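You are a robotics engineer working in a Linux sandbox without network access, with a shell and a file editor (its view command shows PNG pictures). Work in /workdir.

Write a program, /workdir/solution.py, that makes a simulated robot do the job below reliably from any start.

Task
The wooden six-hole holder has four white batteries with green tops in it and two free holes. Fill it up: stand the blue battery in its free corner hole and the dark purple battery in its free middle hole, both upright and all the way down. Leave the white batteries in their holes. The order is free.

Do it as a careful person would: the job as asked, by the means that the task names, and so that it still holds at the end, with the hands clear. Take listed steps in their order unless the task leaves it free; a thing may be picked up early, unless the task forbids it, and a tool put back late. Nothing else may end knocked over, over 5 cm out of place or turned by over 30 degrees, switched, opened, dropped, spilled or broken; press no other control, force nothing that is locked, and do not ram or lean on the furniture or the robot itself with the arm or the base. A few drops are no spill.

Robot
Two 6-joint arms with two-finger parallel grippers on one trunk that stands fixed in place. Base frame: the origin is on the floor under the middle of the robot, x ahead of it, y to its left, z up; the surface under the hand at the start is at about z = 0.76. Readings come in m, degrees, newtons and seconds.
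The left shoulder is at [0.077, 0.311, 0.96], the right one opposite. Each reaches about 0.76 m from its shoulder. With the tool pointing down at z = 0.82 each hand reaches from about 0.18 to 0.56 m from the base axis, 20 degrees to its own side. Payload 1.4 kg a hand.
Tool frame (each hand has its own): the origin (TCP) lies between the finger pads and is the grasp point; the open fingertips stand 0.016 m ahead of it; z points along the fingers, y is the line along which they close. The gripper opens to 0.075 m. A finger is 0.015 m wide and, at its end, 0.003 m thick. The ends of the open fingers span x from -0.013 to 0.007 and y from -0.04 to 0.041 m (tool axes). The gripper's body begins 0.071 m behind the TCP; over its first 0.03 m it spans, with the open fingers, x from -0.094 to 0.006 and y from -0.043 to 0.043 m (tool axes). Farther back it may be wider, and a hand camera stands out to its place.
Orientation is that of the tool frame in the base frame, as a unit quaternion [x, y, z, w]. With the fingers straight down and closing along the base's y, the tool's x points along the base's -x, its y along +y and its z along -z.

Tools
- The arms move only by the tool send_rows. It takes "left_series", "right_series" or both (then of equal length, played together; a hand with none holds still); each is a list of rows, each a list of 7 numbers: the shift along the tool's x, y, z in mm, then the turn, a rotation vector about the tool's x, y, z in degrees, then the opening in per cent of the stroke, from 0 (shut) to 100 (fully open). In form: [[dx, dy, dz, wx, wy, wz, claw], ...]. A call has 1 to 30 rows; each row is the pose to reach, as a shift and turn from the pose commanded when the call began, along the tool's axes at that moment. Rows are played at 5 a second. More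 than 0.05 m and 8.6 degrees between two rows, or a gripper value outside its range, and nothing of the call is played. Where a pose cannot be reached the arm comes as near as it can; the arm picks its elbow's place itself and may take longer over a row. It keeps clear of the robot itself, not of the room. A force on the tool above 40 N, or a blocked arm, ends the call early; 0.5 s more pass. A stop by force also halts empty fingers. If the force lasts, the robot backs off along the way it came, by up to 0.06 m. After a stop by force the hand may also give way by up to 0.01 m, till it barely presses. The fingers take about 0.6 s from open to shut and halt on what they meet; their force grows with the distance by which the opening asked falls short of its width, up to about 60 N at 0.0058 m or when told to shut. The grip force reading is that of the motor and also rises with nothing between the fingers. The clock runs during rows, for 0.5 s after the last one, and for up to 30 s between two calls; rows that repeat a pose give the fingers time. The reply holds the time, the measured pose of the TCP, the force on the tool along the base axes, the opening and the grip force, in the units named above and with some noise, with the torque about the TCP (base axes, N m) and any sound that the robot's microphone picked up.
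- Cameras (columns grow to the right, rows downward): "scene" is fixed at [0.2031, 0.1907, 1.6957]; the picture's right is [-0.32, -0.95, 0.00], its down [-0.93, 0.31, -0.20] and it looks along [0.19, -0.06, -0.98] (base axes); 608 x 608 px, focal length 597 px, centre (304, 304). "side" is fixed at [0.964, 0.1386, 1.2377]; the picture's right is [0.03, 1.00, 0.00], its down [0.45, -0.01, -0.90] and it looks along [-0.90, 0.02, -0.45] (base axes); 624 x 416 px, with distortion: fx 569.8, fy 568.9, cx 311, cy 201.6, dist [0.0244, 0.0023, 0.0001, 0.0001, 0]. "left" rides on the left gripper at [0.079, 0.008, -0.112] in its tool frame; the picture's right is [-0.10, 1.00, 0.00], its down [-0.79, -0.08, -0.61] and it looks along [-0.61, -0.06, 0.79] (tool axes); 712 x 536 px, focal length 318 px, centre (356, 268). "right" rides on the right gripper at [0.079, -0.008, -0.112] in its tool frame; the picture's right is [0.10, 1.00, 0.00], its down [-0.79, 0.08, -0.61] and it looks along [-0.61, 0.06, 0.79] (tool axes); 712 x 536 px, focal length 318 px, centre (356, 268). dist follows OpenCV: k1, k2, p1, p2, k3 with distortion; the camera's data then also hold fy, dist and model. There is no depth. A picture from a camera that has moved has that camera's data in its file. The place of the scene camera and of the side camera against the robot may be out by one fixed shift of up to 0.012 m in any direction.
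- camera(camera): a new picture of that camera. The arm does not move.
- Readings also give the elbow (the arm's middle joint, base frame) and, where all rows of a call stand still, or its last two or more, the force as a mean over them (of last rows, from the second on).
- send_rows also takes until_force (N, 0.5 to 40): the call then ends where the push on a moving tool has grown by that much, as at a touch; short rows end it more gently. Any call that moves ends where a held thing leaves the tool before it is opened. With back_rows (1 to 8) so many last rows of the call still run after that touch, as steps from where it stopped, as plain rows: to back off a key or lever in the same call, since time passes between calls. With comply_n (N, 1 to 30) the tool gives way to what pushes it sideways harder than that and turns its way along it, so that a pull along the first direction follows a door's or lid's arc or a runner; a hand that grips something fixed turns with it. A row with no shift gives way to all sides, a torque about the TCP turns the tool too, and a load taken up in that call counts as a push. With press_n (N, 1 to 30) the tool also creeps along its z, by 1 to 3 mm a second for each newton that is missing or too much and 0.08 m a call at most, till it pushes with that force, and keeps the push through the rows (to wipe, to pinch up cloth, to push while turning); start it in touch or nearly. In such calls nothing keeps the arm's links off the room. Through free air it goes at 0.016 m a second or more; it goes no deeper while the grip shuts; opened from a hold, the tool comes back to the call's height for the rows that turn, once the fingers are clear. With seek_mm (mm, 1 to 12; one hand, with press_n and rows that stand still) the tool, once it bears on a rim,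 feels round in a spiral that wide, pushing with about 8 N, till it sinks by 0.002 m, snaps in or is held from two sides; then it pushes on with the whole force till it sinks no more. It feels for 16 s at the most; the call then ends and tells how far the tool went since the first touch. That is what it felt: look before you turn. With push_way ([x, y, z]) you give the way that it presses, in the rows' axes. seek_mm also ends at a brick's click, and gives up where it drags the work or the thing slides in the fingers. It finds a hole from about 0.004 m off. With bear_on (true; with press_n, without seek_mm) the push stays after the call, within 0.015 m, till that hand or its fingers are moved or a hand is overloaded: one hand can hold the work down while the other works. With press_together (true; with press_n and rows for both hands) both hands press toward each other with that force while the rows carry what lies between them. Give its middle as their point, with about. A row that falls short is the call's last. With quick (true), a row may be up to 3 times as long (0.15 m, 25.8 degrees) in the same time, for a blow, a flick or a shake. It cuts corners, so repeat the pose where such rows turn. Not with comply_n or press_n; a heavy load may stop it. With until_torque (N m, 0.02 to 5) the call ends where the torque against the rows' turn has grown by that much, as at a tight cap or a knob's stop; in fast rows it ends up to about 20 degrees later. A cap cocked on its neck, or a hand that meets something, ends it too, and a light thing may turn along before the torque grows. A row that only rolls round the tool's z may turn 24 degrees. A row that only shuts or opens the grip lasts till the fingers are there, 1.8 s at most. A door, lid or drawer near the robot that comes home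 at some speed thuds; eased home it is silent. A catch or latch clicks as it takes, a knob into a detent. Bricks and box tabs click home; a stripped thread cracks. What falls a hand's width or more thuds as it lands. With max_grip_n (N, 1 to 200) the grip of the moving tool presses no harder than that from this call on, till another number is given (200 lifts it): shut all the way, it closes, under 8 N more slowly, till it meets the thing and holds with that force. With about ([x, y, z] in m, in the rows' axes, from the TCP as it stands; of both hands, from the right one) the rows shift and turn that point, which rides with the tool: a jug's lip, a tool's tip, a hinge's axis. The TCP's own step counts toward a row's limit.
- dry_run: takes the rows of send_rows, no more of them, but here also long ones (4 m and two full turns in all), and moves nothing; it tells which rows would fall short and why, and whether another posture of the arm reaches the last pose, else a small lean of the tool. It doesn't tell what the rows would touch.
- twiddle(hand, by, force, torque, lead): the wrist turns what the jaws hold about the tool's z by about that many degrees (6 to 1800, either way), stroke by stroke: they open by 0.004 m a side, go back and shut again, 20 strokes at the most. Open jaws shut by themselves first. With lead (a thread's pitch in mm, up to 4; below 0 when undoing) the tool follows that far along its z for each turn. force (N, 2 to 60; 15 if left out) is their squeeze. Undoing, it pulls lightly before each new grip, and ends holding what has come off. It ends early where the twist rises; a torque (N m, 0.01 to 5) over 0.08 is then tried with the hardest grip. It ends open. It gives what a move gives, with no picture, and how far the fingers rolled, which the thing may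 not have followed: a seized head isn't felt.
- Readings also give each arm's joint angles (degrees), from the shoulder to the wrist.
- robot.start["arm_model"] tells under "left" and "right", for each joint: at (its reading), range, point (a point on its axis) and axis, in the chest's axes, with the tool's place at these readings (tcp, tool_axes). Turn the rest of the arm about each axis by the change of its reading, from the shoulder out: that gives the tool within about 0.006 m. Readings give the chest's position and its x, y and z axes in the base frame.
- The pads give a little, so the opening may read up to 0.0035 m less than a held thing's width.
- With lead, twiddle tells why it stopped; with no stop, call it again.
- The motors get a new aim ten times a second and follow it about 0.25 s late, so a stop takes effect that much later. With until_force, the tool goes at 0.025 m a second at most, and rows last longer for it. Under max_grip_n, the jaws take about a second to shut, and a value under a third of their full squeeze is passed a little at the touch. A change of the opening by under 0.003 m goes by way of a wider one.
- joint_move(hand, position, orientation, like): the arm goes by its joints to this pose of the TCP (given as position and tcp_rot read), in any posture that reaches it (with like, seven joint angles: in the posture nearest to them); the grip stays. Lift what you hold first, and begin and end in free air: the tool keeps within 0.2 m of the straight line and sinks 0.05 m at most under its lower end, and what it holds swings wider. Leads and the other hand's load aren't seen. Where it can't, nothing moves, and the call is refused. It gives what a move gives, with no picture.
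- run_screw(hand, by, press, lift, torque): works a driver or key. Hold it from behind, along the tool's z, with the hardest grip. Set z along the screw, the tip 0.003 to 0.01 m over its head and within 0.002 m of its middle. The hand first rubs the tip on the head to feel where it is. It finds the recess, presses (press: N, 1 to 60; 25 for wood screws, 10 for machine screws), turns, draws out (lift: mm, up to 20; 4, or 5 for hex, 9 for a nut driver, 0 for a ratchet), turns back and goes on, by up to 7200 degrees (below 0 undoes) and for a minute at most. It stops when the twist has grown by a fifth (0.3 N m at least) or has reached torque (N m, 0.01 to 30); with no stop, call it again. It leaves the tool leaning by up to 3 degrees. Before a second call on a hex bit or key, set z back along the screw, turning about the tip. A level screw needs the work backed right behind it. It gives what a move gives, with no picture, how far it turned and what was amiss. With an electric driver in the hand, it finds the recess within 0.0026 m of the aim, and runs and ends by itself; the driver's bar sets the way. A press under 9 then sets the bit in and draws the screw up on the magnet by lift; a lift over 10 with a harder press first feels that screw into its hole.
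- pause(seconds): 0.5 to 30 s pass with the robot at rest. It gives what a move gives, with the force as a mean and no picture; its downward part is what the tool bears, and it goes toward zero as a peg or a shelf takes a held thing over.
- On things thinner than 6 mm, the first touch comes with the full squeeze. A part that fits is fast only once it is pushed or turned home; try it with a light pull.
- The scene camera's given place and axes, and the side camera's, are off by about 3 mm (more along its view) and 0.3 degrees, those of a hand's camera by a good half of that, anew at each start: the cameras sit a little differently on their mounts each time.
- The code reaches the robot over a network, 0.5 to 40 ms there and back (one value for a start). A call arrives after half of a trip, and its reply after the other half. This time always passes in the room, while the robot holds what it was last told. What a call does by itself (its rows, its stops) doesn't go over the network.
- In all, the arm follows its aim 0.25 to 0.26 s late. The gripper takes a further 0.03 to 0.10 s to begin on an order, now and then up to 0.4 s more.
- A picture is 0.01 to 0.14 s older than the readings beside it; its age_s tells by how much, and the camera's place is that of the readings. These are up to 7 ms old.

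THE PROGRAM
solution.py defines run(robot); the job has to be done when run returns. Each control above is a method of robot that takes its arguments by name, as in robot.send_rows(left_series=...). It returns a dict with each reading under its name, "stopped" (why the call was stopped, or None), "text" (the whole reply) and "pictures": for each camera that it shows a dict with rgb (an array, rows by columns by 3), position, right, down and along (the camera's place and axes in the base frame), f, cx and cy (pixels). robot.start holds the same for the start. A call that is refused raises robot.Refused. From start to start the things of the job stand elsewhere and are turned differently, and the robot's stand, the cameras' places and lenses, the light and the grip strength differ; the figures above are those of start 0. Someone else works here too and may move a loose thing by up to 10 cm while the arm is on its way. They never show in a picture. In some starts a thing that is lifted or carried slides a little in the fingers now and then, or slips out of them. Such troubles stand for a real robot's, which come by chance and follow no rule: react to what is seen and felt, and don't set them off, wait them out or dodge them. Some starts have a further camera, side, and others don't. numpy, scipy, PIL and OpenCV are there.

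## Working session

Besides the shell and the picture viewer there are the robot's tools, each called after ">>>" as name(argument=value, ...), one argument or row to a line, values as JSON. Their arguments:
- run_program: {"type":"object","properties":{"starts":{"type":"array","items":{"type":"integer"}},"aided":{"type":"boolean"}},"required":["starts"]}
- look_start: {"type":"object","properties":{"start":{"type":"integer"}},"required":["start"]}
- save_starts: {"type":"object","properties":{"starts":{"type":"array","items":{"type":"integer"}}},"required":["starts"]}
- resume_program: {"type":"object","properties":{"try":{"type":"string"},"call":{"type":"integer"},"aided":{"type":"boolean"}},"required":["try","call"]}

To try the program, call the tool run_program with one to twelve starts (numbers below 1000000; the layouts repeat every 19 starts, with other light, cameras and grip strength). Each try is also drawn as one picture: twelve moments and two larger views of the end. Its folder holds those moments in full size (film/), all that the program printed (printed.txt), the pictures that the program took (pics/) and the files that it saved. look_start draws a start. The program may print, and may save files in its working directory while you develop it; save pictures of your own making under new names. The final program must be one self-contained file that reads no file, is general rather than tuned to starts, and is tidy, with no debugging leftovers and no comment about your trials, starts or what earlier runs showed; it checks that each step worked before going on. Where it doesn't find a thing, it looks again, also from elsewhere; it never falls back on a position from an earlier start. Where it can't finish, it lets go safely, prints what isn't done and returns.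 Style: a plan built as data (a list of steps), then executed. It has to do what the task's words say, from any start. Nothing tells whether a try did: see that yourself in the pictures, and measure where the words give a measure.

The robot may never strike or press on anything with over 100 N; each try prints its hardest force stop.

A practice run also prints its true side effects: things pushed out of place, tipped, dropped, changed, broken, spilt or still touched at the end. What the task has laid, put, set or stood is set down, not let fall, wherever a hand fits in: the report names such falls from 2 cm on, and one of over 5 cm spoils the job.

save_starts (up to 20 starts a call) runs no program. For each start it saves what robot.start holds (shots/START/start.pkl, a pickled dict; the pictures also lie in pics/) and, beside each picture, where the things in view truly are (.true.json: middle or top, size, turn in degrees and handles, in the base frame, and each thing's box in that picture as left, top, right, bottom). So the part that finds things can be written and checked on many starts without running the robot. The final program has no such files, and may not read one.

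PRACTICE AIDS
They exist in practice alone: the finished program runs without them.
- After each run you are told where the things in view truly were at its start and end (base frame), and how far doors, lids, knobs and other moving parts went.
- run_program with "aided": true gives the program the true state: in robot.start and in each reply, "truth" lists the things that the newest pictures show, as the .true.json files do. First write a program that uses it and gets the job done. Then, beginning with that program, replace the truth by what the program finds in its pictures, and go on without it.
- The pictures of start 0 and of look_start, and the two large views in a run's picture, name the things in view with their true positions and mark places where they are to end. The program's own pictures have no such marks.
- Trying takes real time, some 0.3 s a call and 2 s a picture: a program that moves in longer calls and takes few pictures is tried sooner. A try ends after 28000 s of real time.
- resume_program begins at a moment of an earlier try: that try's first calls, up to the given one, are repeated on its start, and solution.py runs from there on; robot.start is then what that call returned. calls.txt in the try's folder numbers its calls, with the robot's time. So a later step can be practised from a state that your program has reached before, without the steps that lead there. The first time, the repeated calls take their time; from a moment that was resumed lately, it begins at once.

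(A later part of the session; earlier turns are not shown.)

View /workdir/v/scene0.png

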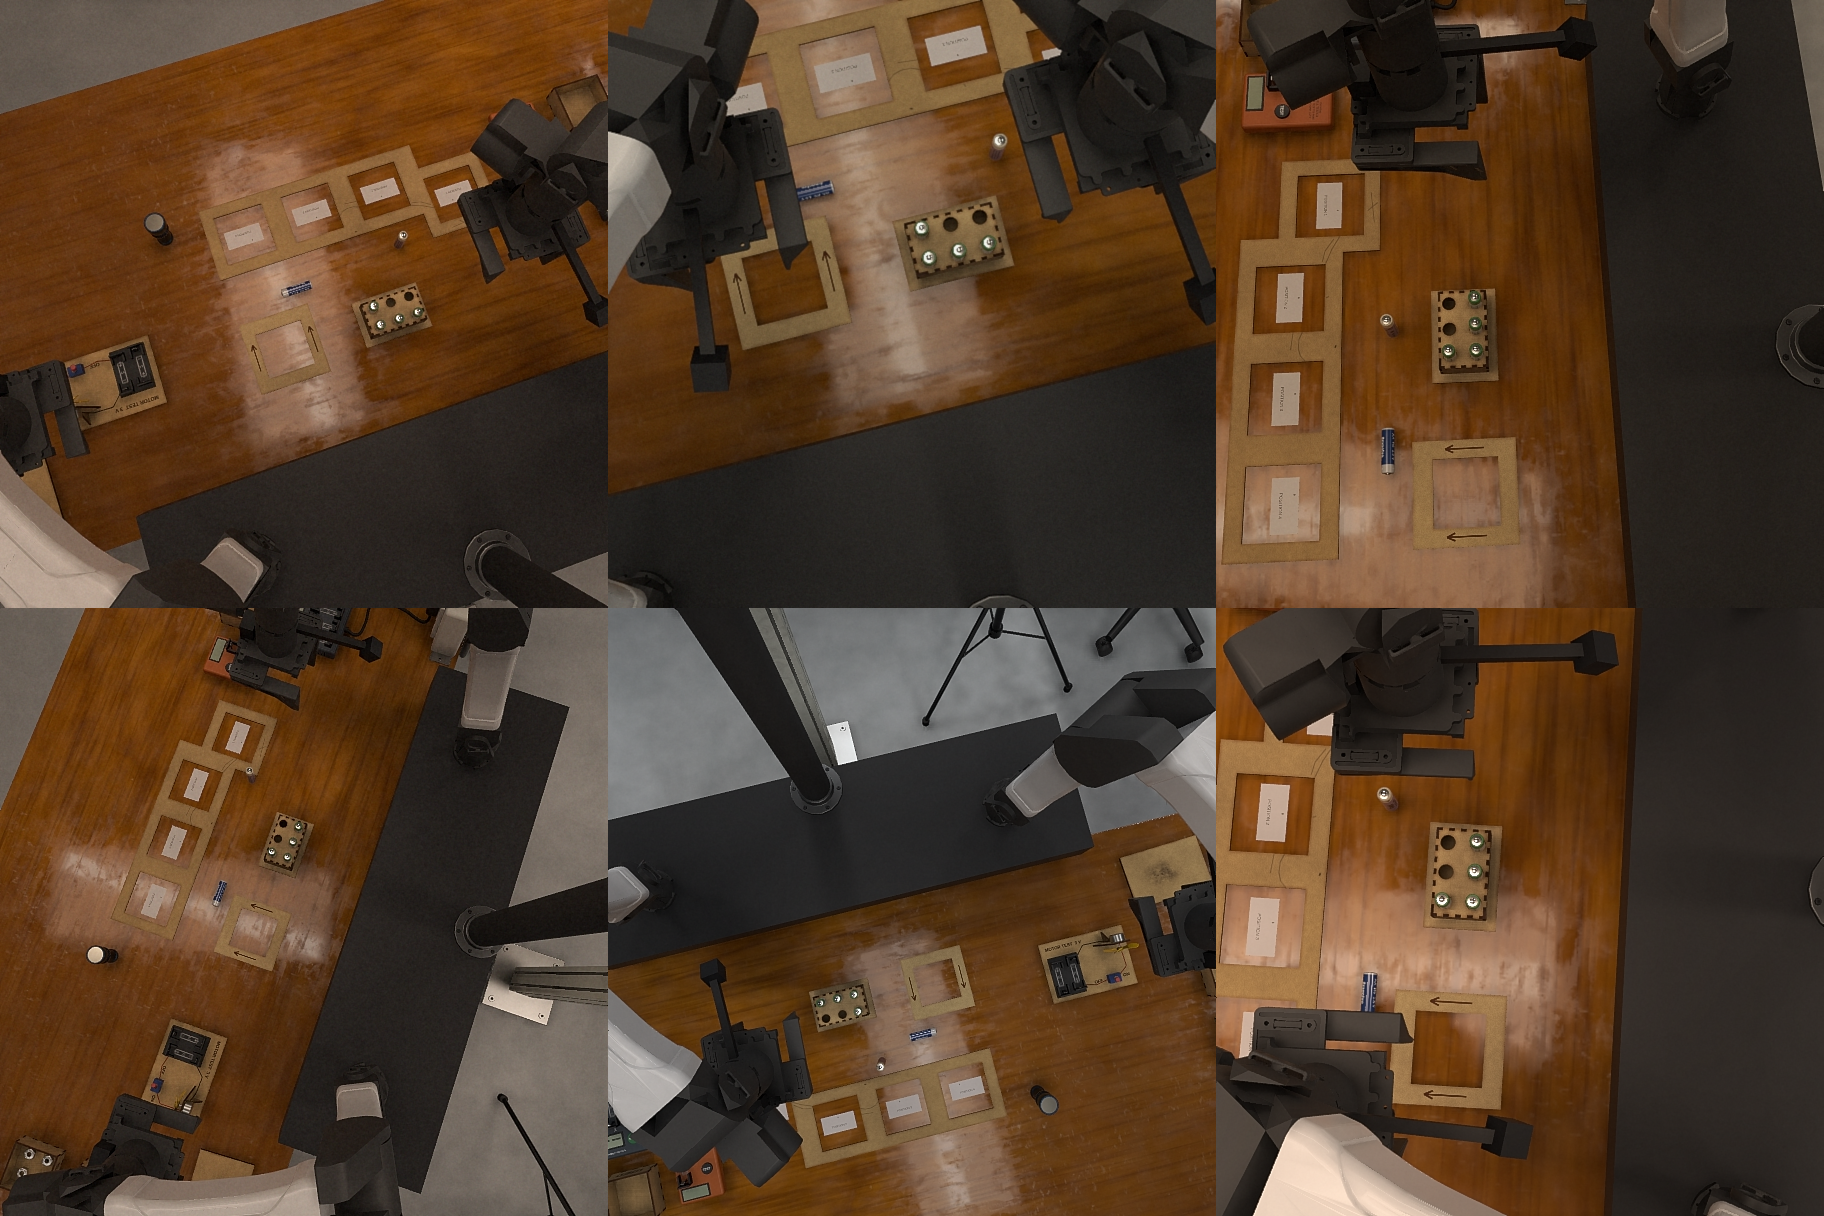

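View /workdir/v/scene6.png

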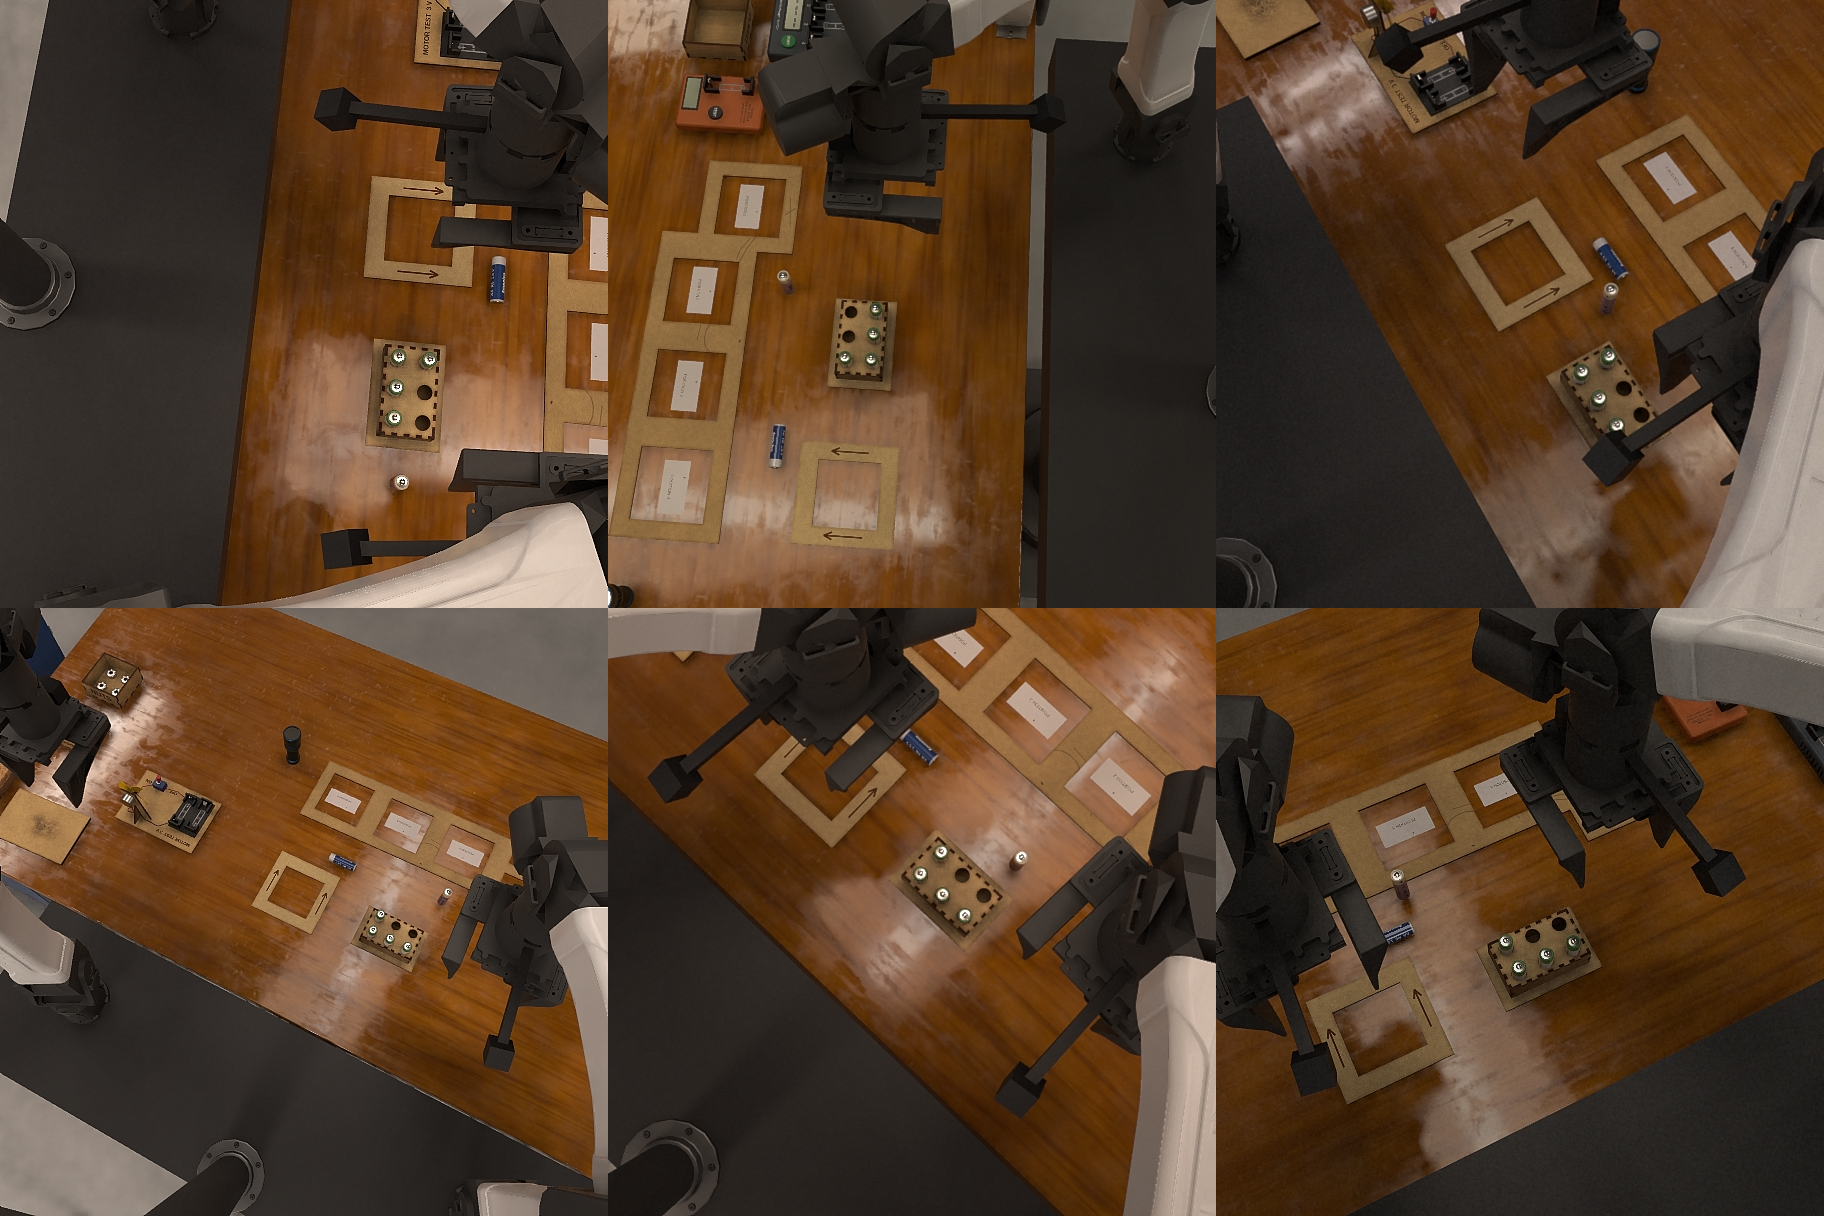

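View /workdir/v/scene12.png

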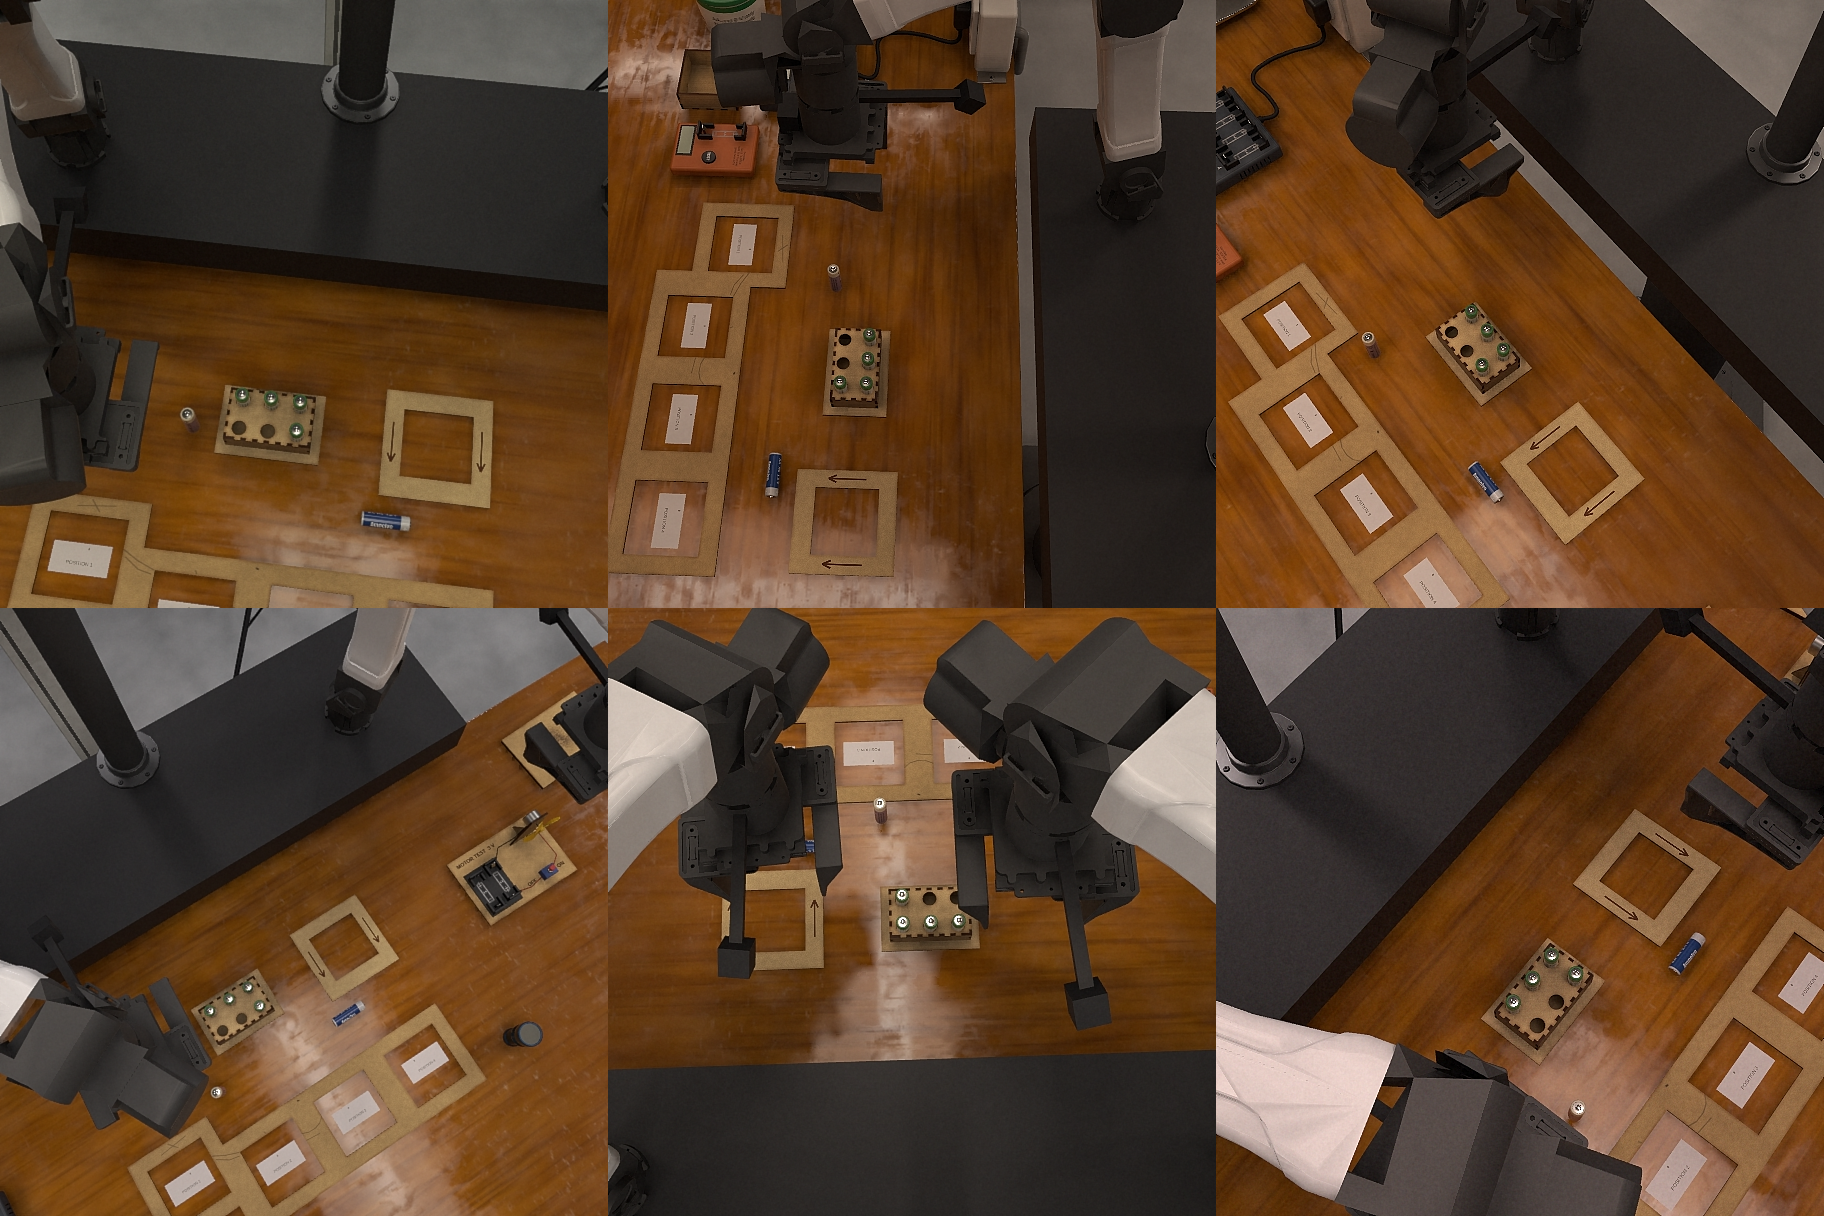

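```bash
cd /workdir; cat > kin.py <<'E'
import numpy as np
from scipy.spatial.transform import Rotation as Rot
def rv(v): 
    return Rot.from_rotvec(v).as_matrix()
class Kin:
    def __init__(s,start,hand):
        m=start['arm_model'][hand]
        s.idx=[0,1,3,4,5,6]
        C=np.array(start['chest axes']).T; c=np.array(start['chest position'])
        s.at=np.radians(m['at'])[s.idx]; s.lim=np.radians(m['range'])[s.idx]
        s.pt=np.array(m['point'])[s.idx]@C.T+c; s.ax=np.array(m['axis'])[s.idx]@C.T
        s.ax/=np.linalg.norm(s.ax,axis=1)[:,None]
        s.p0=C@np.array(m['tcp'])+c; s.R0=Rot.from_matrix(C@np.array(m['tool_axes']).T).as_matrix()
    def fk(s,q,full=False):
        R=np.eye(3); t=np.zeros(3); P=[];A=[]
        for i in range(6):
            P.append(R@s.pt[i]+t); A.append(R@s.ax[i])
            Ri=rv(s.ax[i]*(q[i]-s.at[i]))
            t=t+R@(s.pt[i]-Ri@s.pt[i]); R=R@Ri
        p=R@s.p0+t; Rt=R@s.R0
        if full: return p,Rt,np.array(P),np.array(A)
        return p,Rt
    def ik(s,p,R,q=None):
        q=s.at.copy() if q is None else q.copy()
        for it in range(60):
            pp,RR,P,A=s.fk(q,True)
            e=np.r_[p-pp,0.2*Rot.from_matrix(R@RR.T).as_rotvec()]
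            if np.linalg.norm(e)<1e-5: break
            J=np.r_[np.cross(A,pp-P).T,0.2*A.T]
            d=np.linalg.solve(J.T@J+1e-5*np.eye(6),J.T@e)
            d*=min(1,0.4/np.abs(d).max())
            q=np.clip(q+d,s.lim[:,0],s.lim[:,1])
        return q,np.linalg.norm(e)
def toolR(yaw,th):
    # yaw: heading of the tool's x; th: up = (sin th,0,-cos th) in tool
    c,s=np.cos(np.radians(yaw)),np.sin(np.radians(yaw))
    x=np.array([c,s,0]); z=np.array([0,0,-1.]); y=np.cross(z,x)
    return np.c_[x,y,z]@rv([0,np.radians(th),0])
E
cat > t1.py <<'E'
from kin import *
import pickle
s=pickle.load(open('shots/0/start.pkl','rb'))
print(toolR(180,30).T@[0,0,1])
for hand in ['left','right']:
  K=Kin(s,hand)
  for p in [(0.41,0.125,0.775),(0.46,0.025,0.775),(0.338,-0.035,0.82),(0.388,-0.135,0.82)]:
    print(hand,p)
    for th in [-55,-40,0,35,50]:
        ok=[]
        for yaw in range(0,360,15):
            q,e=K.ik(np.array(p),toolR(yaw,th))
            if e<1e-4: ok.append(yaw)
        print('  ',th,ok)
E
python3 t1.py
cat > solution.py <<'E'
import numpy as np, time
def run(robot):
    print([k for k in dir(robot) if not k.startswith('_')])
    t=time.time()
    r=robot.send_rows(left_series=[[0,-10*i,0,0,0,0,100] for i in range(1,11)])
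    print(time.time()-t, list(r), list(r['pictures'])); print(r['text'])
    r=robot.dry_run(left_series=[[0,0,0,0,0,0,100],[0,0,900,0,0,0,100]])
    print(time.time()-t, list(r)); print(r['text'])
    r=robot.pause(seconds=1)
    print(time.time()-t, r['left_position'],r['left_tcp_rot'])
    for k in range(10):
        r=robot.send_rows(left_series=[[0,1,0,0,0,0,100]])
        print(round(time.time()-t,2),r['time_s'], r['left_position'],r['left_tcp_rot'],r['left_contact_force'],r['left_joint angles'])
    for k in range(10):
        r=robot.send_rows(left_series=[[1,0,0,0,0,0,100]])
        print(round(time.time()-t,2),r['time_s'], r['left_position'],r['left_tcp_rot'],r['left_contact_force'],r['left_joint angles'])
    for k in range(20):
        r=robot.send_rows(left_series=[[0,0,2 if k<10 else -2,0,0,0,100]])
        print(round(time.time()-t,2),r['time_s'], r['left_position'],r['left_tcp_rot'],r['left_contact_force'],r['left_joint angles'])
    r=robot.camera(camera='left')
    print(time.time()-t, list(r)); print(r['text']); print({k:v for k,v in r['pictures']['left'].items() if k!='rgb'}); print(r.get('truth'))
E
```

```text
[ 0.5        0.        -0.8660254]
left (0.41, 0.125, 0.775)
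   -55 [75, 90, 105, 120, 135, 150, 165, 180, 195, 210, 225, 240]
   -40 [60, 75, 90, 105, 120, 135, 150, 165, 180, 195, 210, 225, 240, 255]
   0 [30, 45, 60, 75, 90, 105, 120, 135, 150, 165, 180, 195, 210, 225, 240, 255, 270]
   35 [30, 45, 60, 75, 90, 210, 225, 240, 255, 270]
   50 [30, 45, 60, 75, 225, 240, 255, 270]
left (0.46, 0.025, 0.775)
   -55 [60, 75, 90, 105, 120, 135, 150, 165, 180, 195, 210, 225]
   -40 [45, 60, 75, 90, 105, 120, 135, 150, 165, 180, 195, 210, 225, 240]
   0 [30, 45, 60, 75, 90, 105, 120, 135, 150, 165, 180, 195, 210, 225, 240, 255]
   35 [30, 45, 60, 240, 255, 270]
   50 [30, 45, 240, 255, 270]
left (0.338, -0.035, 0.82)
   -55 [45, 60, 75, 90, 105, 120, 135, 150, 165, 180, 195, 210]
   -40 [30, 45, 60, 75, 90, 105, 120, 135, 150, 165, 180, 195, 210, 225]
   0 [15, 30, 45, 60, 75, 90, 105, 120, 135, 150, 165, 180, 195, 210, 225, 240]
   35 [15, 30, 45, 210, 225, 240, 255]
   50 [15, 30, 45, 225, 240, 255]
left (0.388, -0.135, 0.82)
   -55 [60, 75, 90, 105, 120, 135, 150, 165, 180, 195]
   -40 [60, 75, 90, 105, 120, 135, 150, 165, 180, 195]
   0 []
   35 [15, 240]
   50 [15, 240]
right (0.41, 0.125, 0.775)
   -55 [165, 180, 195, 210, 225, 240, 255, 270, 285, 300]
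   -40 [165, 180, 195, 210, 225, 240, 255, 270, 285, 300]
   0 []
   35 [105, 120, 345]
   50 [120, 345]
right (0.46, 0.025, 0.775)
   -55 [135, 150, 165, 180, 195, 210, 225, 240, 255, 270, 285, 300]
   -40 [135, 150, 165, 180, 195, 210, 225, 240, 255, 270, 285, 300]
   0 [105, 120, 135, 150, 300, 315, 330]
   35 [105, 120, 315, 330, 345]
   50 [105, 120, 330]
right (0.338, -0.035, 0.82)
   -55 [135, 150, 165, 180, 195, 210, 225, 240, 255, 270, 285, 300]
   -40 [135, 150, 165, 180, 195, 210, 225, 240, 255, 270, 285, 300, 315]
   0 [105, 120, 135, 150, 165, 180, 195, 210, 225, 240, 255, 270, 285, 300, 315, 330, 345]
   35 [105, 120, 135, 150, 165, 285, 300, 315, 330, 345]
   50 [105, 120, 135, 150, 300, 315, 330, 345]
right (0.388, -0.135, 0.82)
   -55 [120, 135, 150, 165, 180, 195, 210, 225, 240, 255, 270, 285]
   -40 [120, 135, 150, 165, 180, 195, 210, 225, 240, 255, 270, 285, 300]
   0 [90, 105, 120, 135, 150, 165, 180, 195, 210, 225, 240, 255, 270, 285, 300, 315, 330]
   35 [75, 90, 105, 120, 135, 150, 270, 285, 300, 315, 330]
   50 [75, 90, 105, 120, 135, 285, 300, 315, 330]
```

>>> run_program(
  starts=[0],
  aided=true,
)

```text
start 0: the program ran to its end; ended at 33 s after 44 calls; force stops 0; side effects: none; picture: runs/002_start0/film.png
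truly, at the start (base frame, m): zinc carbon battery middle [0.41, 0.125, 0.767], turned -180.0 degrees; wooden battery holder front left hole top [0.338, -0.035, 0.763], turned 90.0 degrees; alkaline battery middle [0.429, -0.056, 0.785], turned -150.0 degrees; wooden battery holder front middle hole top [0.338, -0.005, 0.763], turned 90.0 degrees; propeller middle [0.342, 0.49, 0.826], turned to -0.0 degrees (shut 0.0, open 360.0); rechargeable battery middle [0.308, -0.035, 0.788], turned 90.0 degrees; rechargeable battery middle [0.308, -0.005, 0.788], turned 90.0 degrees; wooden battery holder middle [0.323, -0.005, 0.775], turned 90.0 degrees; rechargeable battery middle [0.308, 0.025, 0.788], turned 90.0 degrees; rechargeable battery middle [0.338, 0.025, 0.788], turned 90.0 degrees; motor rig second spring contact middle [0.344, 0.422, 0.775], slid to -0.0 (shut 0.0, open 0.004); motor switch middle [0.395, 0.483, 0.795], turned to -0.0 degrees (shut 0.0, open 34.0); motor test rig middle [0.36, 0.45, 0.801], turned 90.0 degrees; motor rig first spring contact middle [0.396, 0.392, 0.775], slid to -0.0 (shut 0.0, open 0.004); first label right end middle [0.483, -0.154, 0.76], turned to -0.0 degrees (shut -150.0, open 150.0); paper label middle [0.483, -0.176, 0.76], turned 90.0 degrees
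truly, at the end (base frame, m): zinc carbon battery middle [0.41, 0.125, 0.767], turned -180.0 degrees; wooden battery holder front left hole top [0.338, -0.035, 0.763], turned 90.0 degrees; alkaline battery middle [0.429, -0.056, 0.785], turned -150.0 degrees; wooden battery holder front middle hole top [0.338, -0.005, 0.763], turned 90.0 degrees; rechargeable battery middle [0.308, -0.035, 0.788], turned 90.0 degrees; rechargeable battery middle [0.308, -0.005, 0.788], turned 90.0 degrees; propeller middle [0.342, 0.49, 0.826], turned to -0.0 degrees (shut 0.0, open 360.0); wooden battery holder middle [0.323, -0.005, 0.775], turned 90.0 degrees; rechargeable battery middle [0.308, 0.025, 0.788], turned 90.0 degrees; rechargeable battery middle [0.338, 0.025, 0.788], turned 90.0 degrees; motor rig second spring contact middle [0.344, 0.422, 0.775], slid to -0.0 (shut 0.0, open 0.004); motor test rig middle [0.36, 0.45, 0.801], turned 90.0 degrees; motor rig first spring contact middle [0.396, 0.392, 0.775], slid to -0.0 (shut 0.0, open 0.004); motor switch middle [0.395, 0.483, 0.795], turned to -0.0 degrees (shut 0.0, open 34.0); first label right end middle [0.483, -0.154, 0.76], turned to -0.0 degrees (shut -150.0, open 150.0); paper label middle [0.483, -0.176, 0.76], turned 90.0 degrees
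truly, parts that move: propeller turns from 0 (shut) to 360 (open) degrees: -0 at the start, -0 to -0 on the way, -0 at the end; motor rig second spring contact slides from 0 (shut) to 4 (open) mm: -0 at the start, -0 to -0 on the way, -0 at the end; motor switch turns from 0 (shut) to 34 (open) degrees: -0 at the start, -0 to -0 on the way, -0 at the end; motor rig first spring contact slides from 0 (shut) to 4 (open) mm: -0 at the start, -0 to -0 on the way, -0 at the end; first label right end turns from -150 (shut) to 150 (open) degrees: -0 at the start, -0 to -0 on the way, -0 at the end
356.0, 'cy': 268.0, 'age_s': 0.112}
[{'name': 'zinc carbon battery', 'centre': [0.41, 0.125, 0.767], 'size': [0.014, 0.014, 0.05], 'yaw': -180.0, 'tilt': 90, 'foot_top_z': [0.759, 0.775]}, {'name': 'wooden battery holder front left hole', 'top': [0.338, -0.035, 0.763], 'size': [0.016, 0.016], 'yaw': 90.0}, {'name': 'alkaline battery', 'centre': [0.429, -0.056, 0.785], 'size': [0.014, 0.014, 0.05], 'yaw': -150.0, 'tilt': 0, 'foot_top_z': [0.76, 0.81]}, {'name': 'wooden battery holder front middle hole', 'top': [0.338, -0.005, 0.763], 'size': [0.016, 0.016], 'yaw': 90.0}, {'name': 'rechargeable battery', 'centre': [0.308, -0.035, 0.788], 'size': [0.014, 0.014, 0.05], 'yaw': 90.0, 'tilt': 0, 'foot_top_z': [0.763, 0.813]}, {'name': 'rechargeable battery', 'centre': [0.308, -0.005, 0.788], 'size': [0.014, 0.014, 0.05], 'yaw': 90.0, 'tilt': 0, 'foot_top_z': [0.763, 0.813]}, {'name': 'propeller', 'centre': [0.342, 0.49, 0.826], 'moves': 'turns', 'axis': [-1.0, 0.0, 0.0], 'pivot': [0.342, 0.49, 0.826], 'now': -0.0, 'shut_open': [0.0, 360.0]}, {'name': 'wooden battery holder', 'centre': [0.323, -0.005, 0.775], 'size': [0.11, 0.075, 0.03], 'yaw': 90.0, 'tilt': 0, 'foot_top_z': [0.76, 0.79]},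 {'name': 'rechargeable battery', 'centre': [0.308, 0.025, 0.788], 'size': [0.014, 0.014, 0.05], 'yaw': 90.0, 'tilt': 0, 'foot_top_z': [0.763, 0.813]}, {'name': 'rechargeable battery', 'centre': [0.338, 0.025, 0.788], 'size': [0.014, 0.014, 0.05], 'yaw': 90.0, 'tilt': 0, 'foot_top_z': [0.763, 0.813]}, {'name': 'motor rig second spring contact', 'centre': [0.344, 0.422, 0.775], 'moves': 'slides', 'axis': [-1.0, 0.0, 0.0], 'now': -0.0, 'shut_open': [0.0, 0.004]}, {'name': 'motor test rig', 'centre': [0.36, 0.45, 0.801], 'size': [0.16, 0.11, 0.083], 'yaw': 90.0, 'tilt': 0, 'foot_top_z': [0.76, 0.843]}, {'name': 'motor rig first spring contact', 'centre': [0.396, 0.392, 0.775], 'moves': 'slides', 'axis': [1.0, 0.0, 0.0], 'now': -0.0, 'shut_open': [0.0, 0.004]}, {'name': 'motor switch', 'centre': [0.395, 0.483, 0.795], 'handles': [[0.395, 0.482, 0.799]], 'moves': 'turns', 'axis': [-1.0, 0.0, 0.0], 'pivot': [0.395, 0.488, 0.78], 'now': -0.0, 'shut_open': [0.0, 34.0]}, {'name': 'first label right end', 'centre': [0.483, -0.154, 0.76], 'moves': 'turns', 'axis': [1.0, 0.0, 0.0], 'pivot': [0.483, -0.161, 0.76], 'now': -0.0, 'shut_open': [-150.0, 150.0]}, {'name': 'paper label', 'centre': [0.483, -0.176, 0.76], 'size': [0.03, 0.03, 0.0], 'yaw': 90.0, 'tilt': 0, 'foot_top_z': [0.76, 0.76]}]
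```

```bash
cd /workdir; ls runs/*; cut -c1-260 runs/002_start0/printed.txt | head -120; head -5 runs/002_start0/calls.txt | cut -c1-300
```

```text
calls.txt
film
film.png
pics
printed.txt
solution.py
['Refused', 'start']
3.163449764251709 ['stopped', 'text', 'time_s', 'left_position', 'left_tcp_rot', 'left_contact_force', 'left_wrist_torque', 'left_width', 'left_grip_force', 'left_joint angles', 'left_elbow', 'right_position', 'right_tcp_rot', 'right_contact_force', 'right_wri
time_s: 2.6
left_position: [0.2619, 0.3666, 1.0014]
left_tcp_rot: [-0.001, 1.0, 0.003, 0.002]
left_contact_force: [2.1, 1.8, 1.0]
left_wrist_torque: [-0.02, 0.0, -0.05]
left_width: 0.075
left_grip_force: 0.1
left_joint angles: [-15.0, -3.9, 0.0, 103.5, 80.1, 90.2, -14.9]
left_elbow: [0.0618, 0.3012, 1.223]
right_position: [0.3036, -0.136, 0.9672]
right_tcp_rot: [-0.001, 1.0, 0.003, -0.001]
right_contact_force: [-0.9, 0.9, 1.1]
right_wrist_torque: [-0.01, -0.01, 0.0]
right_width: 0.075
right_grip_force: 0.1
right_joint angles: [29.5, 12.8, 0.0, 93.3, 73.8, 89.6, 29.3]
right_elbow: [0.128, -0.2608, 1.217]
left joints allow a turn about the tool's z of: [110.0, -140.0]
chest position: [0.0, -0.0, 0.9601]
chest axes: [[1.0, 0.0, 0.0], [0.0, 1.0, 0.0], [0.0, 0.0, 1.0]]
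3.8382506370544434 ['stopped', 'text', 'left hand would fall short', 'truth', 'pictures']
left hand would fall short: row 2 (row 2: the arm would meet the robot's body; short by 0.643 m and 0.0 degrees; no clear posture reaches the last pose from here)
5.358422517776489 [0.2619, 0.3666, 1.0014] [-0.001, 1.0, 0.003, 0.002]
6.19 4.8 [0.2612, 0.3668, 1.001] [-0.001, 1.0, 0.003, 0.002] [4.5, 1.7, 3.5] [-15.1, -4.0, 0.0, 103.7, 80.1, 90.2, -15.0]
6.97 5.5 [0.2611, 0.367, 1.0009] [-0.002, 1.0, 0.003, 0.001] [2.5, 1.9, 1.8] [-15.2, -4.0, 0.0, 103.7, 80.1, 90.2, -15.0]
8.34 6.2 [0.261, 0.3677, 1.0009] [-0.002, 1.0, 0.003, 0.001] [2.7, -0.2, 1.1] [-15.3, -4.0, 0.0, 103.7, 80.1, 90.2, -15.1]
9.2 6.9 [0.2609, 0.3677, 1.0009] [-0.002, 1.0, 0.003, 0.001] [2.3, 0.0, 2.5] [-15.3, -4.0, 0.0, 103.7, 80.1, 90.2, -15.1]
9.76 7.7 [0.2608, 0.3682, 1.0009] [-0.002, 1.0, 0.003, 0.001] [2.3, 0.2, 1.8] [-15.4, -4.0, 0.0, 103.7, 80.1, 90.2, -15.2]
10.6 8.4 [0.2602, 0.3695, 1.0008] [-0.003, 1.0, 0.003, 0.001] [2.4, -0.3, 1.3] [-15.7, -4.0, 0.0, 103.7, 80.1, 90.3, -15.5]
11.25 9.1 [0.2602, 0.3695, 1.0008] [-0.003, 1.0, 0.003, 0.001] [1.7, 0.3, 0.6] [-15.7, -4.0, 0.0, 103.7, 80.1, 90.3, -15.5]
11.91 9.8 [0.2598, 0.3709, 1.001] [-0.003, 1.0, 0.003, 0.0] [-0.1, -0.9, -2.0] [-16.1, -4.0, 0.0, 103.7, 80.2, 90.3, -15.8]
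12.66 10.5 [0.259, 0.3729, 1.0009] [-0.003, 1.0, 0.003, 0.001] [0.5, -0.5, -0.1] [-16.6, -4.0, 0.0, 103.7, 80.2, 90.3, -16.3]
13.88 11.2 [0.259, 0.3731, 1.0009] [-0.003, 1.0, 0.003, 0.001] [-0.9, -1.5, -0.8] [-16.6, -4.0, 0.0, 103.7, 80.2, 90.3, -16.3]
14.5 11.9 [0.2589, 0.3737, 1.0009] [-0.003, 1.0, 0.003, 0.001] [3.5, 0.7, 3.0] [-16.7, -4.0, 0.0, 103.7, 80.1, 90.3, -16.4]
15.13 12.7 [0.2586, 0.3741, 1.0008] [-0.003, 1.0, 0.003, 0.001] [1.9, -0.3, 1.5] [-16.9, -4.0, 0.0, 103.7, 80.1, 90.3, -16.6]
15.82 13.4 [0.2582, 0.3737, 1.0008] [-0.003, 1.0, 0.003, 0.001] [2.6, 0.8, 2.4] [-16.8, -4.1, 0.0, 103.9, 80.1, 90.3, -16.5]
16.52 14.1 [0.2573, 0.3741, 1.0006] [-0.003, 1.0, 0.003, 0.0] [2.5, 1.0, 1.5] [-16.9, -4.3, 0.0, 104.0, 80.1, 90.3, -16.7]
17.11 14.8 [0.256, 0.3741, 1.0007] [-0.003, 1.0, 0.003, 0.002] [3.2, 0.7, 2.1] [-17.0, -4.6, 0.0, 104.3, 80.1, 90.3, -16.8]
17.95 15.5 [0.2557, 0.374, 1.0009] [-0.003, 1.0, 0.003, 0.001] [3.2, 0.4, 0.6] [-17.0, -4.7, 0.0, 104.3, 80.2, 90.3, -16.7]
19.28 16.2 [0.2552, 0.3743, 1.0019] [-0.003, 1.0, 0.004, 0.003] [3.2, -0.8, 2.4] [-17.1, -4.9, 0.0, 104.3, 80.2, 90.3, -16.8]
19.96 17.0 [0.2535, 0.3742, 1.0018] [-0.002, 1.0, 0.004, 0.002] [2.3, -0.7, -0.5] [-17.2, -5.2, 0.0, 104.5, 80.3, 90.3, -16.9]
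20.66 17.7 [0.2527, 0.3744, 1.0015] [-0.003, 1.0, 0.004, 0.002] [2.4, -0.1, 1.0] [-17.3, -5.4, 0.0, 104.7, 80.3, 90.3, -17.0]
21.59 18.4 [0.2515, 0.3745, 1.0014] [-0.003, 1.0, 0.004, 0.002] [5.1, 1.4, 4.1] [-17.4, -5.5, 0.0, 105.0, 80.3, 90.3, -17.1]
22.37 19.1 [0.2494, 0.3737, 0.9991] [-0.002, 1.0, 0.003, -0.002] [4.1, 1.1, 2.9] [-17.4, -5.7, 0.0, 105.7, 80.1, 90.3, -17.1]
23.0 19.8 [0.2495, 0.3739, 0.9975] [-0.002, 1.0, 0.003, -0.002] [2.5, 0.6, 1.9] [-17.4, -5.7, 0.0, 106.1, 79.8, 90.3, -17.1]
23.72 20.5 [0.2481, 0.3734, 0.9956] [-0.002, 1.0, 0.002, -0.003] [2.8, 1.1, 2.5] [-17.4, -6.0, 0.0, 106.8, 79.5, 90.3, -17.2]
24.84 21.2 [0.2493, 0.3738, 0.9943] [-0.002, 1.0, 0.003, -0.001] [1.7, -0.8, 1.7] [-17.4, -5.9, 0.0, 107.0, 79.0, 90.3, -17.2]
25.56 22.0 [0.2492, 0.3737, 0.9931] [-0.002, 1.0, 0.003, -0.001] [2.4, 0.3, 2.6] [-17.4, -5.9, 0.0, 107.3, 78.7, 90.3, -17.2]
26.26 22.7 [0.2496, 0.374, 0.9906] [-0.002, 1.0, 0.003, -0.001] [2.9, 0.8, 1.9] [-17.4, -5.9, 0.0, 107.8, 78.1, 90.3, -17.2]
26.83 23.4 [0.2497, 0.3746, 0.9889] [-0.002, 1.0, 0.003, 0.0] [1.4, -0.4, 2.0] [-17.5, -5.9, 0.0, 108.2, 77.6, 90.3, -17.3]
27.59 24.1 [0.2489, 0.3744, 0.986] [-0.002, 1.0, 0.003, -0.001] [2.6, 0.6, 0.9] [-17.5, -6.0, 0.0, 108.9, 77.1, 90.3, -17.3]
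28.43 24.8 [0.2495, 0.3748, 0.9849] [-0.002, 1.0, 0.003, 0.0] [1.2, 0.5, 0.5] [-17.6, -5.9, 0.0, 109.1, 76.8, 90.3, -17.4]
29.09 25.6 [0.2496, 0.3749, 0.9829] [-0.002, 1.0, 0.003, 0.0] [2.1, 0.3, 0.8] [-17.6, -5.9, 0.0, 109.5, 76.3, 90.3, -17.4]
30.28 26.3 [0.2492, 0.375, 0.9831] [-0.002, 1.0, 0.003, 0.0] [0.9, -0.1, 0.5] [-17.7, -6.0, 0.0, 109.5, 76.4, 90.3, -17.4]
30.95 27.0 [0.249, 0.3747, 0.9841] [-0.001, 1.0, 0.003, -0.002] [-2.0, -0.7, -2.9] [-17.6, -5.9, 0.0, 109.4, 76.7, 90.3, -17.4]
31.6 27.7 [0.2489, 0.3745, 0.9844] [-0.001, 1.0, 0.003, -0.002] [-1.8, -0.8, -3.0] [-17.5, -5.9, 0.0, 109.3, 76.8, 90.3, -17.4]
32.27 28.4 [0.249, 0.375, 0.9867] [-0.002, 1.0, 0.003, -0.001] [-3.8, -1.7, -3.2] [-17.6, -5.9, 0.0, 108.7, 77.2, 90.3, -17.4]
32.98 29.1 [0.2487, 0.3744, 0.9891] [-0.001, 1.0, 0.003, -0.002] [-0.9, -0.7, -2.6] [-17.5, -5.9, 0.0, 108.2, 77.9, 90.3, -17.4]
33.68 29.8 [0.2485, 0.3746, 0.9915] [-0.002, 1.0, 0.003, -0.002] [-2.1, -0.3, -2.8] [-17.6, -5.9, 0.0, 107.7, 78.3, 90.3, -17.4]
34.59 30.6 [0.2488, 0.3742, 0.9938] [-0.001, 1.0, 0.003, -0.002] [-1.5, 0.2, -1.7] [-17.5, -6.0, 0.0, 107.1, 78.9, 90.3, -17.4]
35.87 31.3 [0.2486, 0.3739, 0.9963] [-0.001, 1.0, 0.003, -0.002] [-1.3, -0.8, -1.8] [-17.5, -6.0, 0.0, 106.6, 79.5, 90.3, -17.4]
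36.53 32.0 [0.2485, 0.3741, 0.9977] [-0.001, 1.0, 0.003, -0.002] [-1.9, -0.2, -2.8] [-17.5, -6.0, 0.0, 106.2, 79.8, 90.3, -17.4]
37.18 32.7 [0.2486, 0.374, 1.0006] [-0.001, 1.0, 0.003, -0.001] [1.0, 0.3, 0.0] [-17.5, -6.0, 0.0, 105.6, 80.4, 90.3, -17.4]
38.32230544090271 ['stopped', 'text', 'taken', 'truth', 'pictures']
taken
{'position': array([0.1696, 0.3814, 1.1133]), 'right': array([0.0948, 0.9954, 0.0046]), 'down': array([ 0.7882, -0.0778,  0.6105]), 'along': array([ 0.6081, -0.0543, -0.792 ]), 'f': 318.3, 'cx': 356.0, 'cy': 268.0, 'age_s': 0.112}
[{'name': 'zinc carbon battery', 'centre': [0.41, 0.125, 0.767], 'size': [0.014, 0.014, 0.05], 'yaw': -180.0, 'tilt': 90, 'foot_top_z': [0.759, 0.775]}, {'name': 'wooden battery holder front left hole', 'top': [0.338, -0.035, 0.763], 'size': [0.016, 0.016], 'y
1 2.6 s send_rows
2 2.6 s dry_run
3 4.1 s pause
4 4.8 s send_rows
5 5.5 s send_rows
```

```bash
cd /workdir; ls runs/002_start0/pics; grep -o "\] \[.*" runs/002_start0/printed.txt | head -1 | tail -c 100; cat > lib0.py <<'E'
import pickle,time
class Arm:
    def __init__(s,robot,hand):
        s.robot=robot; s.hand=hand; s.K=Kin(robot.start,hand); s.read(robot.start)
        s.cp=s.p.copy(); s.cR=s.R.copy(); s.claw=100
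    def read(s,r):
        h=s.hand; s.r=r
        s.p=np.array(r[h+'_position']); s.R=Rot.from_quat(r[h+'_tcp_rot']).as_matrix()
        s.q=np.radians(r[h+'_joint angles'])[[0,1,3,4,5,6]]; s.w=r[h+'_width']; s.f=np.array(r[h+'_contact_force'])
    def move(s,p=None,R=None,claw=None,step=0.03,astep=7,hold=0,**kw):
        p=s.cp if p is None else np.array(p,float); R=s.cR if R is None else R
        if claw is not None: s.claw=claw
        d=s.cR.T@(p-s.cp); w=Rot.from_matrix(s.cR.T@R).as_rotvec(degrees=True)
        n=max(1,int(np.ceil(max(np.linalg.norm(d)/step,np.linalg.norm(w)/astep))))
        n=min(n,30-hold)
        rows=[[*(d*1000*min(1,i/n)),*(w*min(1,i/n)),s.claw] for i in range(1,n+1+hold)]
        rows=[[float(x) for x in r] for r in rows]
        r=s.robot.send_rows(**{s.hand+'_series':rows},**kw)
        s.read(r); s.cp=p; s.cR=R
        print(s.hand,'t',r['time_s'],'err',np.round((s.p-p)*1000,1),np.round(Rot.from_matrix(s.R@R.T).as_rotvec(degrees=True),1),'f',s.f,'w',s.w,r['stopped'],[l for l in r['text'].split('\n') if not l.startswith(('left_','right_','chest','time','left joints','right joints'))])
        if r['stopped']: s.cp=s.p.copy(); s.cR=s.R.copy()
        return r
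LOG=[]
def shot(robot,cam,tag,arms):
    r=robot.camera(camera=cam); p=r['pictures'][cam]
    LOG.append(dict(tag=tag,cam=cam,pic=p,arms={a.hand:(a.p,a.R,a.q,a.w) for a in arms},truth=r.get('truth')))
    return p
def dump(): pickle.dump(LOG,open('log.pkl','wb'))
E
cat > e1.py <<'E'
def run(robot):
    L=Arm(robot,'left'); Rr=Arm(robot,'right'); A=[L,Rr]
    try:
        for k,(p,yaw,th) in enumerate([((0.338,-0.02,0.90),180,0),((0.338,-0.02,0.85),180,0),((0.338,-0.02,0.85),225,0),((0.338,-0.02,0.85),270,0),((0.338,-0.02,0.85),135,0),((0.338,-0.02,0.86),135,30),((0.29,-0.08,0.84),225,-35),((0.32,-0.11,0.83),270,-35)]):
            Rr.move(p,toolR(yaw,th),hold=2); shot(robot,'right',f'r{k}',A)
        Rr.move((0.28,-0.08,0.93),toolR(225,-50),hold=2)
        L.move((0.338,-0.02,0.93),toolR(135,-30),claw=0,hold=2); shot(robot,'right','seeL',A); shot(robot,'left','closed',A); shot(robot,'side','both',A); shot(robot,'scene','both',A)
        L.move((0.338,-0.02,0.93),toolR(135,-50),claw=19,hold=4); shot(robot,'right','seeL',A); shot(robot,'left','w14',A)
        Rr.move((0.25,-0.2,0.95),toolR(225,-50),hold=2); shot(robot,'right','seeLfar',A)
        L.move((0.45,0.12,0.90),toolR(90,0),claw=19,hold=2); shot(robot,'side','L',A); shot(robot,'right','seeLfar',A)
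        L.move((0.41,0.14,0.85),toolR(90,-35),claw=60,hold=2); shot(robot,'side','L',A); shot(robot,'left','blue',A)
    finally: dump()
E
cat kin.py lib0.py e1.py > solution.py
```

```text
000_left.json
000_left.png
000_right.json
000_right.png
000_scene.json
000_scene.png
000_side.json
000_side.png
050_left.json
050_left.png
] []
```

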